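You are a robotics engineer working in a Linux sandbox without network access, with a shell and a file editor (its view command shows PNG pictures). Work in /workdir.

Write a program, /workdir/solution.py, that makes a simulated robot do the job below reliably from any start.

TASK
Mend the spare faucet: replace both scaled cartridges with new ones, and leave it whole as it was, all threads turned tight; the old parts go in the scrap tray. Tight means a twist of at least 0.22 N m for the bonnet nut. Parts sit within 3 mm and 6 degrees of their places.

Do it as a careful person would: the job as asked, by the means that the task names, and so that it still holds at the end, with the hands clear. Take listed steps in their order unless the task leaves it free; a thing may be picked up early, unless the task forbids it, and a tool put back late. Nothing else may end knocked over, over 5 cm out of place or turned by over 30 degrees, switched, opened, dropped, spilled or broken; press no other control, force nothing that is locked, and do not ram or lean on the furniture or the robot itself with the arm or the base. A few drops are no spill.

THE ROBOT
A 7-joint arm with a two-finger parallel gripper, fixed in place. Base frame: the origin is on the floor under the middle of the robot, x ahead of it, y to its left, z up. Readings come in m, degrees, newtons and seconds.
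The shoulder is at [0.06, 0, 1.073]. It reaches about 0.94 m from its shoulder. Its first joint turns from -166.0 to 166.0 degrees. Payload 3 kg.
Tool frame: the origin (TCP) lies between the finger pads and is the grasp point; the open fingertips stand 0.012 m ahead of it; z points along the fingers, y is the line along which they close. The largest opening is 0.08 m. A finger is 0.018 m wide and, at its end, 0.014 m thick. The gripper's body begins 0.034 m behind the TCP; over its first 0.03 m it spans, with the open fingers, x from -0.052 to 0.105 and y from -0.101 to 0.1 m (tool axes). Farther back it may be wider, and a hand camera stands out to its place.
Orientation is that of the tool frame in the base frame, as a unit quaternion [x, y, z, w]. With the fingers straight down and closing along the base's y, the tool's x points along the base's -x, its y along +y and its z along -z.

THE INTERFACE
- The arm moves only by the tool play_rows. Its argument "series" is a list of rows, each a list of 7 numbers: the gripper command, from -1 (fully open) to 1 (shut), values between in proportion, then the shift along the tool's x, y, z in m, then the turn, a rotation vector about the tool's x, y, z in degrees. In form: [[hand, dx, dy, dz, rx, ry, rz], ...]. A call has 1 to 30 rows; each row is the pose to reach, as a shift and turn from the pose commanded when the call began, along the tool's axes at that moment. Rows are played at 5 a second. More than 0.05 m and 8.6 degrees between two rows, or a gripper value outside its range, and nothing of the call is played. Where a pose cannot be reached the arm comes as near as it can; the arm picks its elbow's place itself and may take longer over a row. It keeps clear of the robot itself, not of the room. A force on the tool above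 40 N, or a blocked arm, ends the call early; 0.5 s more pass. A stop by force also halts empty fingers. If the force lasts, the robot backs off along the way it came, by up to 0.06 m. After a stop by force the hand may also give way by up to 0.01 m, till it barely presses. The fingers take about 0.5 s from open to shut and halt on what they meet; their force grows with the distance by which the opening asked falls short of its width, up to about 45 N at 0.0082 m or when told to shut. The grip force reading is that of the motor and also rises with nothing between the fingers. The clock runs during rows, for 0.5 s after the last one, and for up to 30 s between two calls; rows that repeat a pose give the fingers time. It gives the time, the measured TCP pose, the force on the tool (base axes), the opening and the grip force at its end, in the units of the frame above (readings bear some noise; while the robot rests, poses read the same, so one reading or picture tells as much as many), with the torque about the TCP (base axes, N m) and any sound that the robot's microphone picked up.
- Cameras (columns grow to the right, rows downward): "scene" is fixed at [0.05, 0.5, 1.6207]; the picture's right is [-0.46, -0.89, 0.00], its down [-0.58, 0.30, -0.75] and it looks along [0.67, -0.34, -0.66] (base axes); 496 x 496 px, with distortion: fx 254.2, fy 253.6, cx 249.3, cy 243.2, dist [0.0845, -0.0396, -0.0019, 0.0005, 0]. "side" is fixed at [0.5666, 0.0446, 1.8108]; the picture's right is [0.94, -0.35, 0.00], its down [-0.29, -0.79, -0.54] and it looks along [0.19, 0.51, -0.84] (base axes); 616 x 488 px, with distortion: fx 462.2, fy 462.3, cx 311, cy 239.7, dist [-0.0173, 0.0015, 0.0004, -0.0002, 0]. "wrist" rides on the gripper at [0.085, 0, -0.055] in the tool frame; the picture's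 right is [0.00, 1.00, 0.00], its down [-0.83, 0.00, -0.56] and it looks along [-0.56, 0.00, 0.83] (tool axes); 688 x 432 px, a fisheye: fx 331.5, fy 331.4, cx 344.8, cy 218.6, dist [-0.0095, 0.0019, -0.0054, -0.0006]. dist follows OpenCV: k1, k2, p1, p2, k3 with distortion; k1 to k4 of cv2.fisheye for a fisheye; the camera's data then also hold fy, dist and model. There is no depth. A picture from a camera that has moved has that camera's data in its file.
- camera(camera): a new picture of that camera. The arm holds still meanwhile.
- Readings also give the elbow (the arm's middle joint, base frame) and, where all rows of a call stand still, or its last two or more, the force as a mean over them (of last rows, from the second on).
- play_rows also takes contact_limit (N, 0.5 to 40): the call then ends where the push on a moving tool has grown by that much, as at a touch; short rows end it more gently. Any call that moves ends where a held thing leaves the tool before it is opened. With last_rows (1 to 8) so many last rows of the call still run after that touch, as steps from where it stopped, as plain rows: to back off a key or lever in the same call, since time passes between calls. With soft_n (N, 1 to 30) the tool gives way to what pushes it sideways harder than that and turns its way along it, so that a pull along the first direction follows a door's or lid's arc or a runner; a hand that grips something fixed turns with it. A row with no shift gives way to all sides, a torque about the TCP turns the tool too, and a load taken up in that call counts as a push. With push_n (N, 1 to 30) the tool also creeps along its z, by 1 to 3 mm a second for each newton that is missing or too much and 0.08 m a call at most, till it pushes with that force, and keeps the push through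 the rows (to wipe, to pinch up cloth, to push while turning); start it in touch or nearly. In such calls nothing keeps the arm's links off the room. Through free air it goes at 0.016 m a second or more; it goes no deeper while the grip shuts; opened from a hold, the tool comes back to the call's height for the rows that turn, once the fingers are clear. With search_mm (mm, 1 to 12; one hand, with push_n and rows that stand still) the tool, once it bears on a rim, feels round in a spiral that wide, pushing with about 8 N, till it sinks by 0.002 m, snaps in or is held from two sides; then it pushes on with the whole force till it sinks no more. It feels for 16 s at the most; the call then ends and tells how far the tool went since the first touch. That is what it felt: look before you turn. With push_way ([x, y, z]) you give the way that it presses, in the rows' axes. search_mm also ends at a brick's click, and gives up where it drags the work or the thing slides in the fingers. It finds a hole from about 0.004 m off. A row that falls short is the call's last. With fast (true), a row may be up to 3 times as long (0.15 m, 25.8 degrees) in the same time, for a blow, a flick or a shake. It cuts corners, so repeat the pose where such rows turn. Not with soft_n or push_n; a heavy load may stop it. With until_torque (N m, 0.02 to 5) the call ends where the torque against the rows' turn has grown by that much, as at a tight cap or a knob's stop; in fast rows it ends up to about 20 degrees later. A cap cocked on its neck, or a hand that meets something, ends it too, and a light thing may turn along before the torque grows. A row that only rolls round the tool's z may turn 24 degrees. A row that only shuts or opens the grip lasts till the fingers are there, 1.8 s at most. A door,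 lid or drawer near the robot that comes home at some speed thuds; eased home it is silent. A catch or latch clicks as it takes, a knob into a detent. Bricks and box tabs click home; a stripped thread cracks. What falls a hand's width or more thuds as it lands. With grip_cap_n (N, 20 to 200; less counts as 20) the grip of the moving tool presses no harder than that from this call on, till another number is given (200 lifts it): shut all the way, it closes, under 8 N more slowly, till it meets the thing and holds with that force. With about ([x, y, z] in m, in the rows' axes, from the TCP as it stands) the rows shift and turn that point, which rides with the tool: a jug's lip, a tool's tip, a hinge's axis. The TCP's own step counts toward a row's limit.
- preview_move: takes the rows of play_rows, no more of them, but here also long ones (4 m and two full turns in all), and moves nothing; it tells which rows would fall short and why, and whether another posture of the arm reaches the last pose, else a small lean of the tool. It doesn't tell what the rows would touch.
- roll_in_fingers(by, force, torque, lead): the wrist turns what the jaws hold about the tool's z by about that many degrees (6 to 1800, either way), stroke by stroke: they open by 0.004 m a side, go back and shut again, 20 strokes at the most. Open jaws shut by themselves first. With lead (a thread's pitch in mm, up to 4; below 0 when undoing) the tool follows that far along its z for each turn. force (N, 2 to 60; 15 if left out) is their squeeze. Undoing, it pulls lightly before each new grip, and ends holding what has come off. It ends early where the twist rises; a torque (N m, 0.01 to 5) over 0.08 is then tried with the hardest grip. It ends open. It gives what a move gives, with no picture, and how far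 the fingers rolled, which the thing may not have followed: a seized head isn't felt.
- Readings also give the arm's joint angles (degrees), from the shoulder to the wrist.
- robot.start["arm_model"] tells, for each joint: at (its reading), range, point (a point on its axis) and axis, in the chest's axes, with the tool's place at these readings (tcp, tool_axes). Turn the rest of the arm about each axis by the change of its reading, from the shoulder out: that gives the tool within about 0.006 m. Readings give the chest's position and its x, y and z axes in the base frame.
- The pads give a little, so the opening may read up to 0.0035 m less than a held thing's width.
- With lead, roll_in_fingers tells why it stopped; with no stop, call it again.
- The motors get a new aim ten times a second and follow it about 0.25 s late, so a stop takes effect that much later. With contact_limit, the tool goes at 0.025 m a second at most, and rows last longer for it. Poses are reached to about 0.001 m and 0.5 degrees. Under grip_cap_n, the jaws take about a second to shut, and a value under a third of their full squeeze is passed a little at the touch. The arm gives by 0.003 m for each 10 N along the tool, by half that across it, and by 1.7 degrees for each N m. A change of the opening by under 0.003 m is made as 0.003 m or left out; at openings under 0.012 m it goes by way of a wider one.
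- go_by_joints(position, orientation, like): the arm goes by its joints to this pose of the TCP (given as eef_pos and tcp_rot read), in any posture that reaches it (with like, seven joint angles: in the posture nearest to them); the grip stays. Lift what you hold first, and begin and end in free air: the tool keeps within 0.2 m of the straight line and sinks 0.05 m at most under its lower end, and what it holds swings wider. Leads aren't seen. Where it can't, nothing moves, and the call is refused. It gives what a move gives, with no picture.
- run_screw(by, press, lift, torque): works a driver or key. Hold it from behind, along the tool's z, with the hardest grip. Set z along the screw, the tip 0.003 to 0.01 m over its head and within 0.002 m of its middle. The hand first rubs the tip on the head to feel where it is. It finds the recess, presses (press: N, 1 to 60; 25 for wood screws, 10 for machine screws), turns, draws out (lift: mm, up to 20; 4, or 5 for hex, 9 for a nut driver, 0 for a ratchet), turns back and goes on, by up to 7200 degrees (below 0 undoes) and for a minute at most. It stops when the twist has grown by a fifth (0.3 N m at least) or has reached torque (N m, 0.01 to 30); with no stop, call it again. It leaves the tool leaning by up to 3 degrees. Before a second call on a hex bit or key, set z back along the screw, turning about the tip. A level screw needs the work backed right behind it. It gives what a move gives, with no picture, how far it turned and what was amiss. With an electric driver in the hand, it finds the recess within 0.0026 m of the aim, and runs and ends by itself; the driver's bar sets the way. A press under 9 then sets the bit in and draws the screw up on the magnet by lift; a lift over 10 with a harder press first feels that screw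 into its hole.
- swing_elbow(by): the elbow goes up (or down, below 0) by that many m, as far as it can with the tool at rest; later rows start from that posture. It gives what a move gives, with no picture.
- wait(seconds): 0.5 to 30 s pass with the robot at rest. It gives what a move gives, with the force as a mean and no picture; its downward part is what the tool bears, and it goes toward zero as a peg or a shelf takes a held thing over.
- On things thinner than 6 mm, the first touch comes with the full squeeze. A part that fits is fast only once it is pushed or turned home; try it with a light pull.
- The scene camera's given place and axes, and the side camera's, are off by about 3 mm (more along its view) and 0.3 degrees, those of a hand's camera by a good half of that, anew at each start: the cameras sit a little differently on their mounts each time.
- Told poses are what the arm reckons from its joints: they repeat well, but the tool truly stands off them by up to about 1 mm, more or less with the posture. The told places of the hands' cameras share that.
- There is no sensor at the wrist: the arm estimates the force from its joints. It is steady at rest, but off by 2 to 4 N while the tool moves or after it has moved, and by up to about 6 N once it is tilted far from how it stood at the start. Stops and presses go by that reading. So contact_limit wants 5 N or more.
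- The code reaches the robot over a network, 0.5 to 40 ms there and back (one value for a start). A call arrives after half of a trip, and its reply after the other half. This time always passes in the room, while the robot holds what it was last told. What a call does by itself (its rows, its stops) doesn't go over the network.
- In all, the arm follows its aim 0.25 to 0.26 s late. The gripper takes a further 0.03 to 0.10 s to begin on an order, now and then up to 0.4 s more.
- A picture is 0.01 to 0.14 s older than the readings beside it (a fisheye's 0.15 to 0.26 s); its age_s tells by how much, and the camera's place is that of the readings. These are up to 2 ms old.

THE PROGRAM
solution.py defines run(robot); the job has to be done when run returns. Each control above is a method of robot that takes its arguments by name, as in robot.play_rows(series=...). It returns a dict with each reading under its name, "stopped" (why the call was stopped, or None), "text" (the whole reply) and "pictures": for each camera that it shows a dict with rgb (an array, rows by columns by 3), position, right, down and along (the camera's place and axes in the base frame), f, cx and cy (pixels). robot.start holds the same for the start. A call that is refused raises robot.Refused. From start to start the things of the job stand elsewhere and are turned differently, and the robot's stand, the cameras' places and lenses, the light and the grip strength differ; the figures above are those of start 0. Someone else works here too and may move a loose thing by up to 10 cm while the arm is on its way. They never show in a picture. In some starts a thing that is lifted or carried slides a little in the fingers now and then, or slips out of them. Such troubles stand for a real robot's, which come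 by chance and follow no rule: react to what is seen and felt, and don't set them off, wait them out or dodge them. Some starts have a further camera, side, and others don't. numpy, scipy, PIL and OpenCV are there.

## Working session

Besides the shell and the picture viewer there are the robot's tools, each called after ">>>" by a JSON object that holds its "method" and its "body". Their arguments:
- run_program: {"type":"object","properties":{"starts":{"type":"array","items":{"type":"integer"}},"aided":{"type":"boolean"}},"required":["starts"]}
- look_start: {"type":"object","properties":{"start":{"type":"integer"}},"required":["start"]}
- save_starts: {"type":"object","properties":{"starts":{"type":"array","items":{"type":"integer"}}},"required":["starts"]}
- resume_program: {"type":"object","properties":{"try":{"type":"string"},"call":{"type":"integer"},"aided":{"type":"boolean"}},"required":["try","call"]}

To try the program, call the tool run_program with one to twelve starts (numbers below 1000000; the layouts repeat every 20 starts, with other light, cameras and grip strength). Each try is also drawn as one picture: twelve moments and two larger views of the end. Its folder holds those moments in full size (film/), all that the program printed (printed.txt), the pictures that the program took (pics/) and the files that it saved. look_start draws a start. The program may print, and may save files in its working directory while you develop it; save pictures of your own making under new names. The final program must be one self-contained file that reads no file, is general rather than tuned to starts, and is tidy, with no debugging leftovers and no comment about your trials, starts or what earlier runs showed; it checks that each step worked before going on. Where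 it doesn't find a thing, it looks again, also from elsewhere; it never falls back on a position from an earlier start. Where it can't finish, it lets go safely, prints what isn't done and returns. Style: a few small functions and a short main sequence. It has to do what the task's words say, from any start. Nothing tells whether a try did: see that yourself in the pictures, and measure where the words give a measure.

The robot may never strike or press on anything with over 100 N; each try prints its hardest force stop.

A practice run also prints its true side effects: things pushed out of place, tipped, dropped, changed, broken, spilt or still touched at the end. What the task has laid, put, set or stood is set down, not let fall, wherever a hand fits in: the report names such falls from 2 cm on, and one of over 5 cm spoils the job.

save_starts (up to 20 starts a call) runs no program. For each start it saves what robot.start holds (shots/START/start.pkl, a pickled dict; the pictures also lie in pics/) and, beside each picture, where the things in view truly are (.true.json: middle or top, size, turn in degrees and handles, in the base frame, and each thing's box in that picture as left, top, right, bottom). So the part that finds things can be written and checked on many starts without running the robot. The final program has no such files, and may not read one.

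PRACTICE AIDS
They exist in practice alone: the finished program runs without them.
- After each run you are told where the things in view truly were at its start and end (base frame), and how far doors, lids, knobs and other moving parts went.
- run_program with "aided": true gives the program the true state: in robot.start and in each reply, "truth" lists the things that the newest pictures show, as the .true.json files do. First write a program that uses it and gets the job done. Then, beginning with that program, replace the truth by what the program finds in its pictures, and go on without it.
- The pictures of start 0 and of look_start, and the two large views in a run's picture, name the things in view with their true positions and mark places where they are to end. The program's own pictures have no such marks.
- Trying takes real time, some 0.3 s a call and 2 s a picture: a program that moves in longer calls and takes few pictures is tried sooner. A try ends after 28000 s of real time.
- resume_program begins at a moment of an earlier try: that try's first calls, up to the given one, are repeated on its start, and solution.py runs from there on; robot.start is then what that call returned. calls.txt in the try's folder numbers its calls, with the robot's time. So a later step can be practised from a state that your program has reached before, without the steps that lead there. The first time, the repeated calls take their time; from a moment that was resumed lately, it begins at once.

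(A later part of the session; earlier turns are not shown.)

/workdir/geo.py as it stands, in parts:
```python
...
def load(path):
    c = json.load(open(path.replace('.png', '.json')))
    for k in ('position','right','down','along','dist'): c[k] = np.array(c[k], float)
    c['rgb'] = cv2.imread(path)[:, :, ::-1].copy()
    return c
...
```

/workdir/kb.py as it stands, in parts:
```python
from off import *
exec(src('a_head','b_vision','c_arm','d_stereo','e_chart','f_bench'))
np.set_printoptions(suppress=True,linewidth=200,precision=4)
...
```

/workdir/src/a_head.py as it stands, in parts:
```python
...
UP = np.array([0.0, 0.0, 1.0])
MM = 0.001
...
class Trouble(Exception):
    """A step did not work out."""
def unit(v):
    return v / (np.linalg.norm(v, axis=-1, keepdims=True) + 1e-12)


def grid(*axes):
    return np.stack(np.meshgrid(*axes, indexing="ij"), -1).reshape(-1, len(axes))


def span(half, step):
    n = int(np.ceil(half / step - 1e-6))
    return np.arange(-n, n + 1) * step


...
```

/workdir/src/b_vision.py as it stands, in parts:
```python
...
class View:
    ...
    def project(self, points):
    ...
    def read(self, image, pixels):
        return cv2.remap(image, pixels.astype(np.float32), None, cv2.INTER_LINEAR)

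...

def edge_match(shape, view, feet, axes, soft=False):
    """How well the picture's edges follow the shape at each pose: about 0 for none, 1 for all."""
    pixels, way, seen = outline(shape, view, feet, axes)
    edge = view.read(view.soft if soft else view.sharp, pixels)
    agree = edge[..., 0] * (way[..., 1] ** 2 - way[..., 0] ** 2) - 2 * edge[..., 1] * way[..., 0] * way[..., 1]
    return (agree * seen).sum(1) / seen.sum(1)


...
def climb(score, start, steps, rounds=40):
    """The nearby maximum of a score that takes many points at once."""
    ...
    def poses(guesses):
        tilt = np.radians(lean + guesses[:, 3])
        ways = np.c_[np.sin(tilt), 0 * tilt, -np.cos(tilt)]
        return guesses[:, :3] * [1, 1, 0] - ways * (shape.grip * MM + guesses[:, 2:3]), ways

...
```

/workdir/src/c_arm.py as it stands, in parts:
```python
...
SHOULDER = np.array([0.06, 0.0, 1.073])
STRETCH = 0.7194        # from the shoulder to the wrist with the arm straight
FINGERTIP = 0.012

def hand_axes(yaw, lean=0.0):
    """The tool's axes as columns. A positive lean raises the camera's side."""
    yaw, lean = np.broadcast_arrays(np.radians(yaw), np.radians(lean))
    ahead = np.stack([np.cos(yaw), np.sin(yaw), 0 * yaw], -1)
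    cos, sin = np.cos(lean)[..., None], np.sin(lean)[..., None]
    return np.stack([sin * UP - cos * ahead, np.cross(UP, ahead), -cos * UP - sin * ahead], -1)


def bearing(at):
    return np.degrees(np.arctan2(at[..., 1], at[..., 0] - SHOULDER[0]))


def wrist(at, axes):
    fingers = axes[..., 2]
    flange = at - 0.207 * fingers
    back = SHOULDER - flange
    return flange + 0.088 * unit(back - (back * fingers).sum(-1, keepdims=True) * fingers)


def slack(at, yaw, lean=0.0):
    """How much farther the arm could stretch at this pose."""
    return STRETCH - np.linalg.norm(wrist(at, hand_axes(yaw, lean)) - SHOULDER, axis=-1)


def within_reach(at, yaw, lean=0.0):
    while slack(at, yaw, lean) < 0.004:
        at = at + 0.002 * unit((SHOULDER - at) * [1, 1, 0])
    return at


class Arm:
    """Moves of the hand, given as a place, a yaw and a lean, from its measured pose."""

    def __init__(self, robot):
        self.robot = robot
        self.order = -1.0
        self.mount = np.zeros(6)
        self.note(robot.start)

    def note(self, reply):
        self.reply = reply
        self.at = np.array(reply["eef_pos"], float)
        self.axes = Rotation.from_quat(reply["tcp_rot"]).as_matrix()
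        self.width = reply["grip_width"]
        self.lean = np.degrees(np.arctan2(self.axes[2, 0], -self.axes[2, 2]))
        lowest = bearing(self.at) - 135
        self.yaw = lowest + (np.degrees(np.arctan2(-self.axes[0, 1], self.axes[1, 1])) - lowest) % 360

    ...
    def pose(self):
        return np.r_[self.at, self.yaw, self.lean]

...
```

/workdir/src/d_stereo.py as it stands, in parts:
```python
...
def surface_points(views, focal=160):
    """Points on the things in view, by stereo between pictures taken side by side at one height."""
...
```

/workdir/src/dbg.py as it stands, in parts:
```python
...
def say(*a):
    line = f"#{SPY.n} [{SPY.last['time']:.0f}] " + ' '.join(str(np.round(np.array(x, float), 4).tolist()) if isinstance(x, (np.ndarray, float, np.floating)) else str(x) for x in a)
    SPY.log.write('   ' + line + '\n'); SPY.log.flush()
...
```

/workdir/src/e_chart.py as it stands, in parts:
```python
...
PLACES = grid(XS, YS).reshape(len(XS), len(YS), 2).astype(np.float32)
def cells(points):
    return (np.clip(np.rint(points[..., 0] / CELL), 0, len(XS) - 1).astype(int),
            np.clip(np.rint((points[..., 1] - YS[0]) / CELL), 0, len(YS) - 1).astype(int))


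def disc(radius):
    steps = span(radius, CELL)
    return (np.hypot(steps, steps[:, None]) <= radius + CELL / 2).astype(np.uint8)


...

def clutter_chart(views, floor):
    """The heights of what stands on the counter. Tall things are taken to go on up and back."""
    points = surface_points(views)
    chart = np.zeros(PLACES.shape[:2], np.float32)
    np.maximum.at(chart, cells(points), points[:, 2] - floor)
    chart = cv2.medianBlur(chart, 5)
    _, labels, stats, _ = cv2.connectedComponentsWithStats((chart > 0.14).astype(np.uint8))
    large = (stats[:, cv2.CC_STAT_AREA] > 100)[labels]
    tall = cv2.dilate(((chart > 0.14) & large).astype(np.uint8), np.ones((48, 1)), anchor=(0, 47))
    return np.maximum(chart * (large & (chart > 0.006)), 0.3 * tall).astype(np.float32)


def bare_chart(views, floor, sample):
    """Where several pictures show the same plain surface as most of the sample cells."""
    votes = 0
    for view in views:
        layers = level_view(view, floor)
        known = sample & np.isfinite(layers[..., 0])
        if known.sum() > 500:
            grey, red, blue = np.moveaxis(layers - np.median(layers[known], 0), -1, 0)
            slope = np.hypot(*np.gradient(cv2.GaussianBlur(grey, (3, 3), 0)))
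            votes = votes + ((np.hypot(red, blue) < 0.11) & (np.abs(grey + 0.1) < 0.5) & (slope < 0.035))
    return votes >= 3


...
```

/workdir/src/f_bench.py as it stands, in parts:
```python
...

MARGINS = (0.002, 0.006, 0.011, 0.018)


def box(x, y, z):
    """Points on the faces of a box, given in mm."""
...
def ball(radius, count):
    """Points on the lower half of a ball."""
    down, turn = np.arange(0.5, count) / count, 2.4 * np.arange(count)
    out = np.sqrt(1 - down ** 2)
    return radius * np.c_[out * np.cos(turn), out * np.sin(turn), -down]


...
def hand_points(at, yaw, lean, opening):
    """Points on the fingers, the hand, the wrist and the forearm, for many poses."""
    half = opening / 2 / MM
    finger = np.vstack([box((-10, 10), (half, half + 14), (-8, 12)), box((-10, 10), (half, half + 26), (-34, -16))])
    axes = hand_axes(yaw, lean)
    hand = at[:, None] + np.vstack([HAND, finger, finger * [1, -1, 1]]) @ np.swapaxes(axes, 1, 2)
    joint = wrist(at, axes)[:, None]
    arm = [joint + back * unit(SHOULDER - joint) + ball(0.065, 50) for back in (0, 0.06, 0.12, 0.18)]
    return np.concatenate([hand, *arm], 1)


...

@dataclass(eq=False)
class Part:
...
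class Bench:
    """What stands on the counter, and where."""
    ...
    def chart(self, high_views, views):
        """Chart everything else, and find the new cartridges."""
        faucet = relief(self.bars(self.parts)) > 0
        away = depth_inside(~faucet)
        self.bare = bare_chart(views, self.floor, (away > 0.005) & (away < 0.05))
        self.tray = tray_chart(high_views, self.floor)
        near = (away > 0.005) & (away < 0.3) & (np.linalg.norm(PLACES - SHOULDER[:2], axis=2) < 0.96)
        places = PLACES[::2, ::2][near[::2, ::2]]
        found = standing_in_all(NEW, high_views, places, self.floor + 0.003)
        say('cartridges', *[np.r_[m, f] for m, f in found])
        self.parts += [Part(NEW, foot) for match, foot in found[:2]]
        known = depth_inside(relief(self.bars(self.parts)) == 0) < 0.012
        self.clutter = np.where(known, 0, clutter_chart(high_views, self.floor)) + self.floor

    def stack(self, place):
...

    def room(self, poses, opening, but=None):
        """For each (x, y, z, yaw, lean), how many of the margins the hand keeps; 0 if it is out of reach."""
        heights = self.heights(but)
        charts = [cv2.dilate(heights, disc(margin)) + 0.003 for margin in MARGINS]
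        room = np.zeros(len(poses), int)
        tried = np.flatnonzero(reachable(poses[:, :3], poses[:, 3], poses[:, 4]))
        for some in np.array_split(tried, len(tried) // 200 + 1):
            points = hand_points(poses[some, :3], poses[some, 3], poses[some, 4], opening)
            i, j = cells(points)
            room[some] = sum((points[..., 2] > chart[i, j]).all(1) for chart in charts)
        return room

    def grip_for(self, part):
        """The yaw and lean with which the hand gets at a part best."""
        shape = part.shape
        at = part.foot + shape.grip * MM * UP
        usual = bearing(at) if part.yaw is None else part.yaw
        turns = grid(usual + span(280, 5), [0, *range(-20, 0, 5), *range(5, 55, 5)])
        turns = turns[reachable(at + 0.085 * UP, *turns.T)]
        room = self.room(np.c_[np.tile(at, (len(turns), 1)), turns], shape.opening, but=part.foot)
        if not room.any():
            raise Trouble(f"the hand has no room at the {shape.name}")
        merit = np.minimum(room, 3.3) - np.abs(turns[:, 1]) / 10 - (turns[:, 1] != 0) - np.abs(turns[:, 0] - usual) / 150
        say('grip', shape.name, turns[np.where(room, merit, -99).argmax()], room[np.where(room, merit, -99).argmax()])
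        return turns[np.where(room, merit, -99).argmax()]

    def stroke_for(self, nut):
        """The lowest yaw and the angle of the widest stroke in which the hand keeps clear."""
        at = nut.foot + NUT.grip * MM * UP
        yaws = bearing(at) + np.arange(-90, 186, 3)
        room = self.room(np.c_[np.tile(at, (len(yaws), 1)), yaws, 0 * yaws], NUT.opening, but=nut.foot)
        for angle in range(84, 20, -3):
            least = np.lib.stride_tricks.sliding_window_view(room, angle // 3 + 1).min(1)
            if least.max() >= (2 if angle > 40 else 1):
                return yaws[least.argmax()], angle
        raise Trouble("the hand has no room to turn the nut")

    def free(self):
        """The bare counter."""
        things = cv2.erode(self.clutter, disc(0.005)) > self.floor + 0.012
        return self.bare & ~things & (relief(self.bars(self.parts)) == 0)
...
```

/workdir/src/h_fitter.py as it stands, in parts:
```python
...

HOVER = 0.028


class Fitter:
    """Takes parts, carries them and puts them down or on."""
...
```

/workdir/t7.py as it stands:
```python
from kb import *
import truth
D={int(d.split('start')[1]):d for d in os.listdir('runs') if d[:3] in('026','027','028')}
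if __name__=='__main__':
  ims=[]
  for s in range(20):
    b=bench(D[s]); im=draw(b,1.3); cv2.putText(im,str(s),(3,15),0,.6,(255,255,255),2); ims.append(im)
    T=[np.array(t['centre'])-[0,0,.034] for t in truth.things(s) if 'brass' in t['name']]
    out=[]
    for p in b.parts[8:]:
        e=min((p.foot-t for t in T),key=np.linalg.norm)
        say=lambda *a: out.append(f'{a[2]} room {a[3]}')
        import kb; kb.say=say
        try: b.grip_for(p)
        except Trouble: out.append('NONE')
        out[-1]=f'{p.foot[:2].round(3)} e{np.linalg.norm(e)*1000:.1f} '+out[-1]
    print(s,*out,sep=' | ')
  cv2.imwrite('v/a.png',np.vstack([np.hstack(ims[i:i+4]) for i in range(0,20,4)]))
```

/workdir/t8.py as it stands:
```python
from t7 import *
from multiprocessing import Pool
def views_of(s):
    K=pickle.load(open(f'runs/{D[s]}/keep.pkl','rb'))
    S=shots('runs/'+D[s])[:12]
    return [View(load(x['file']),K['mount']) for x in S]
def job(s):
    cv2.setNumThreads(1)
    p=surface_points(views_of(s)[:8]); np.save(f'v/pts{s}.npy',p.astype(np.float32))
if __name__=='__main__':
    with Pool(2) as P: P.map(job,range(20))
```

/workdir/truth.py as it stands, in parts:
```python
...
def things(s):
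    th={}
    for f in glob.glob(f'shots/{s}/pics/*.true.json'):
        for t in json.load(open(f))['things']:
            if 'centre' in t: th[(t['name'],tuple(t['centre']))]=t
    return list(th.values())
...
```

```bash
cd /workdir && cp -r src src_026 && python3 - <<'E'
import re
def sub(f,a,b,n=1):
    s=open(f'src/{f}.py').read(); assert a in s,(f,a); open(f'src/{f}.py','w').write(s.replace(a,b,n))
s=open('src/c_arm.py').read()
a=s[s.index('def wrist(at, axes):'):s.index('def within_reach')]
sub('c_arm',a,'''def wrist(at, axes):
    """The wrist's place and the forearm's direction from it, with the elbow up."""
    fingers = axes[..., 2]
    joint = flange = at - 0.207 * fingers
    for _ in range(3):
        far = np.linalg.norm(SHOULDER - joint, axis=-1, keepdims=True)
        back = (SHOULDER - joint) / far
        rise = 0.21 + np.arccos(np.clip((far ** 2 + FOREARM ** 2 - UPPER_ARM ** 2) / (2 * FOREARM * far), -1, 1))
        back = np.cos(rise) * back + np.sin(rise) * square_to(UP, back)
        joint = flange + 0.088 * square_to(back, fingers)
    return joint, back


def slack(at, yaw, lean=0.0):
    """How much farther the arm could stretch at this pose."""
    return UPPER_ARM + FOREARM - np.linalg.norm(wrist(at, hand_axes(yaw, lean))[0] - SHOULDER, axis=-1)


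def supple(at, yaw, lean):
    """Whether the wrist's joints allow this pose."""
    axes = hand_axes(yaw, lean)
    x, y, z = np.moveaxis((axes * wrist(at, axes)[1][..., None]).sum(-2), -1, 0)
    twist = (np.degrees(np.arctan2(y, x)) + 135) % 360 - 135
    return (np.abs(twist - 45) < 143) & (np.abs(yaw - bearing(at) - twist) < 85) & (z > -0.94)


def reachable(at, yaw, lean):
    return (slack(at, yaw, lean) > 0.004) & supple(at, yaw, lean)


''')
sub('c_arm','STRETCH = 0.7194        # from the shoulder to the wrist with the arm straight\n','UPPER_ARM, FOREARM = 0.3266, 0.3928\n')
sub('c_arm','lowest = bearing(self.at) - 135','lowest = bearing(self.at) - reply["joint angles"][6] - 180')
sub('a_head','def grid(*axes):','''def square_to(v, axis):
    """The direction nearest to v that is square to an axis."""
    return unit(v - (v * axis).sum(-1, keepdims=True) * axis)


def grid(*axes):''')
sub('b_vision','''def edge_match(shape''','''def agreement(view, pixels, way, soft=False):
    """About 1 where the picture has an edge that runs the given way, else 0 or less."""
    edge = view.read(view.soft if soft else view.sharp, pixels)
    return edge[..., 0] * (way[..., 1] ** 2 - way[..., 0] ** 2) - 2 * edge[..., 1] * way[..., 0] * way[..., 1]


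def edge_match(shape''')
sub('b_vision','''    edge = view.read(view.soft if soft else view.sharp, pixels)
    agree = edge[..., 0] * (way[..., 1] ** 2 - way[..., 0] ** 2) - 2 * edge[..., 1] * way[..., 0] * way[..., 1]
    return (agree * seen).sum(1) / seen.sum(1)''','''    return (agreement(view, pixels, way, soft) * seen).sum(1) / seen.sum(1)''')
s=open('src/e_chart.py').read()
a=s[s.index('def clutter_chart'):s.index('def bare_chart')]
sub('e_chart',a,'''def clutter_chart(points, floor):
    """The heights of what stands on the counter, without specks and thin streaks."""
    chart = np.zeros(PLACES.shape[:2], np.float32)
    np.maximum.at(chart, cells(points), points[:, 2] - floor)
    chart = cv2.morphologyEx(cv2.medianBlur(chart, 5), cv2.MORPH_OPEN, disc(0.005))
    return chart * (chart > 0.006)


class Panel:
    """The instruction board: a thin sheet that leans back over a narrower stand."""
    LENGTH, DEPTH, INSET = 0.315, 0.175, 0.045

    def __init__(self, points, views, beside, floor):
        """Fit a plane to the points, and its near edge to the pictures."""
        corners = np.random.default_rng(0).choice(points, (200, 3))
        normals = unit(np.cross(corners[:, 1] - corners[:, 0], corners[:, 2] - corners[:, 0]))
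        flat = (np.abs(points @ normals.T - (corners[:, 0] * normals).sum(1)) < 0.004) & normals.any(1)
        points = points[flat[:, flat.sum(0).argmax()]]
        middle = points.mean(0)
        normal = np.linalg.svd(points - middle, full_matrices=False)[2][2]
        normal, across = normal * np.sign(normal[2]), unit(np.cross(UP, normal))
        across, up = across * np.sign(across @ (middle - beside)), square_to(UP, normal)
        corner = middle + across * np.percentile((points - middle) @ across, 1) - up * (middle[2] - floor) / up[2]

        def edges(shifts):
            low, high = corner + shifts[:, :2] @ [across, normal], corner + shifts[:, 2:] @ [across, normal] + 0.22 * up
            return np.linspace(low, high, 40, axis=1)

        def score(shifts):
            lines = [view.project(edges(shifts)) for view in views]
            return sum(agreement(view, line, unit(np.gradient(line, axis=1))).mean(1) for view, line in zip(views, lines))
        shifts = np.tile(grid(span(0.016, 0.001), span(0.008, 0.001)), 2)
        edge = edges(climb(score, shifts[score(shifts).argmax()], [0.001] * 4)[0][None])[0]
        self.corner, self.across, self.up = edge[0], across, square_to(edge[-1] - edge[0], across)
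        self.normal = square_to(UP, self.up)

    def local(self, points):
        """How far points lie in from the edge, up along the sheet, in front of it and behind its foot."""
        axes = np.array([self.across, self.up, self.normal, square_to(self.up, UP)])
        return np.moveaxis((points - self.corner) @ axes.T, -1, 0)

    def distance(self, points):
        inside, up, front, behind = self.local(points)
        sheet = np.sqrt(np.minimum(inside, 0) ** 2 + np.maximum(up - self.LENGTH, 0) ** 2 + front ** 2)
        return np.minimum(sheet, np.maximum.reduce([self.INSET - inside, front, behind - self.DEPTH, up - self.LENGTH]))

    def sidestep(self, points):
        """The shift away from the edge after which each set of points can rise straight up."""
        inside, up, front, behind = self.local(points)
        under = (front < 0.012) & (up < self.LENGTH + 0.012) & (behind < self.DEPTH + 0.012)
        return -np.where(under, inside + 0.012, 0).clip(0).max(-1)[..., None] * self.across

    def heights(self):
        inside, _, _, behind = self.local(np.dstack([PLACES, np.full(PLACES.shape[:2], self.corner[2])]))
        ramp = np.minimum(behind / self.normal[2], self.LENGTH) * self.up[2]
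        return np.where((inside > 0) & (behind > 0) & (behind < self.DEPTH), self.corner[2] + ramp, 0).astype(np.float32)


''')
s=open('src/f_bench.py').read()
sub('f_bench',s[s.index('    joint = wrist(at'):s.index('@dataclass')],'''    joint, back = wrist(at, axes)
    arm = [(joint + far * back)[:, None] + ball(0.065, 50) for far in (0, 0.06, 0.12, 0.18)]
    return np.concatenate([hand, *arm], 1)


''')
s=open('src/f_bench.py').read()
sub('f_bench',s[s.index('    def room('):s.index('    def stroke_for')],'''    def room(self, poses, opening, but=None):
        """For each (x, y, z, yaw, lean), how many of the margins the hand keeps; 0 if it is out of reach."""
        heights = self.heights(but)
        charts = [cv2.dilate(heights, disc(margin)) + 0.003 for margin in MARGINS]
        room = np.zeros(len(poses), int)
        tried = np.flatnonzero(reachable(poses[:, :3], poses[:, 3], poses[:, 4]))
        for some in np.array_split(tried, len(tried) // 200 + 1):
            points = hand_points(poses[some, :3], poses[some, 3], poses[some, 4], opening)
            i, j = cells(points)
            aside = self.panel.distance(points).min(1)
            room[some] = sum((points[..., 2] > chart[i, j]).all(1) & (aside > margin + 0.003)
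                             for chart, margin in zip(charts, MARGINS))
        return room

    def porch(self, poses, opening):
        """The poses, shifted out from under the instruction board."""
        points = hand_points(poses[:, :3], poses[:, 3], poses[:, 4], opening)
        return np.c_[poses[:, :3] + self.panel.sidestep(points), poses[:, 3:]]

    def access(self, poses, opening, but=None):
        """The least room at each pose and on the way out from it."""
        room = self.room(poses, opening, but)
        for rise in (0.02, HOVER + 0.016):
            room[room > 0] = np.minimum(room[room > 0], self.room(poses[room > 0] + [0, 0, rise, 0, 0], opening, but))
        out = self.porch(poses[room > 0] + [0, 0, rise, 0, 0], opening)
        room[room > 0] = np.minimum(room[room > 0], self.room(out, opening, but))
        return room

    def grip_for(self, part):
        """The yaw and lean with which the hand gets at a part best."""
        shape = part.shape
        at = part.foot + shape.grip * MM * UP
        usual = bearing(at) if part.yaw is None else part.yaw
        turns = grid(usual + span(300, 5), range(-30, 70, 5))
        room = self.access(np.c_[np.tile(at, (len(turns), 1)), turns], shape.opening, but=part.foot)
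        if not room.any():
            raise Trouble(f"the hand has no room at the {shape.name}")
        merit = ROOM_WORTH[room] - np.abs(turns[:, 1]) / 40 - 0.6 * (turns[:, 1] != 0) - np.abs(turns[:, 0] - usual) / 200
        say('grip', shape.name, turns[merit.argmax()], room[merit.argmax()])
        return turns[merit.argmax()]

''')
sub('f_bench','MARGINS = (0.002, 0.006, 0.011, 0.018)\n','MARGINS = (0.002, 0.006, 0.011, 0.018)\nROOM_WORTH = np.array([-99, 0, 1.8, 2.6, 2.8])\nHOVER = 0.028\n')
sub('f_bench','''        self.clutter = np.where(known, 0, clutter_chart(high_views, self.floor)) + self.floor
''','''        points = surface_points(high_views)
        tall = points[(points[:, 2] > self.floor + 0.09) & (np.abs(away[cells(points)] - 0.18) < 0.15)]
        self.panel = Panel(tall, high_views, self.valves[0].foot, self.floor)
        clutter = clutter_chart(points[self.panel.distance(points) > 0.02], self.floor)
        self.clutter = np.where(known, 0, clutter) + self.floor
''')
sub('h_fitter','HOVER = 0.028\n\n\n','')
E
cat > t12.py <<'E'
import t8, kb
from t8 import *
def job(s):
    cv2.setNumThreads(1)
    K=pickle.load(open(f'runs/{D[s]}/keep.pkl','rb')); V=views_of(s); b=Bench(K['feet'])
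    kb.surface_points=lambda v: np.load(f'v/pts{s}.npy').astype(float)
    kb.say=lambda *a: None
    b.chart(V[:8],V)
    import truth
    T=[np.array(t['centre'])-[0,0,.034] for t in truth.things(s) if 'brass' in t['name']]
    pickle.dump(dict(feet=K['feet'],clutter=b.clutter.astype(np.float16),bare=b.bare,tray=b.tray,new=T,panel=b.panel.__dict__),open(f'v/bench{s}.pkl','wb'))
    p=b.panel; return s,p.corner.round(3),np.degrees(np.arcsin(p.up[2])).round(1),p.across.round(2)
if __name__=='__main__':
    with Pool(2) as P:
        for r in P.map(job,range(20)): print(*r)
E
time python3 t12.py
```

```text
0 [0.496 0.739 0.853] 61.0 [-0.  1.  0.]
1 [0.461 0.629 0.859] 60.7 [ 0.01  1.   -0.  ]
2 [0.393 0.789 0.855] 61.5 [-0.05  1.    0.  ]
3 [0.44  0.759 0.856] 61.0 [ 0.01  1.   -0.  ]
4 [0.393 0.709 0.86 ] 61.0 [-0.01  1.   -0.  ]
5 [0.448 0.66  0.859] 60.8 [-0.11  0.99  0.  ]
6 [0.448 0.757 0.857] 61.1 [ 0.14  0.99 -0.  ]
7 [0.519 0.553 0.859] 60.2 [ 0.03  1.   -0.  ]
8 [0.42  0.808 0.859] 61.9 [ 0.11  0.99 -0.  ]
9 [0.43  0.625 0.858] 60.7 [-0.08  1.   -0.  ]
10 [0.526 0.722 0.856] 60.9 [ 0.01  1.   -0.  ]
11 [0.505 0.761 0.858] 61.5 [ 0.02  1.   -0.  ]
12 [0.356 0.734 0.86 ] 60.6 [ 0.01  1.   -0.  ]
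13 [0.516 0.744 0.856] 61.2 [-0.04  1.    0.  ]
14 [0.439 0.739 0.857] 61.0 [ 0.07  1.   -0.  ]
15 [0.438 0.634 0.86 ] 61.1 [ 0.04  1.   -0.  ]
16 [0.438 0.718 0.86 ] 60.7 [ 0.02  1.   -0.  ]
17 [0.462 0.699 0.86 ] 60.9 [-0.03  1.   -0.  ]
18 [0.451 0.62  0.86 ] 61.3 [-0.15  0.99  0.  ]
19 [0.418 0.75  0.856] 61.1 [-0.04  1.   -0.  ]
real	0m49.326s
user	1m26.099s
sys	0m4.262s
```

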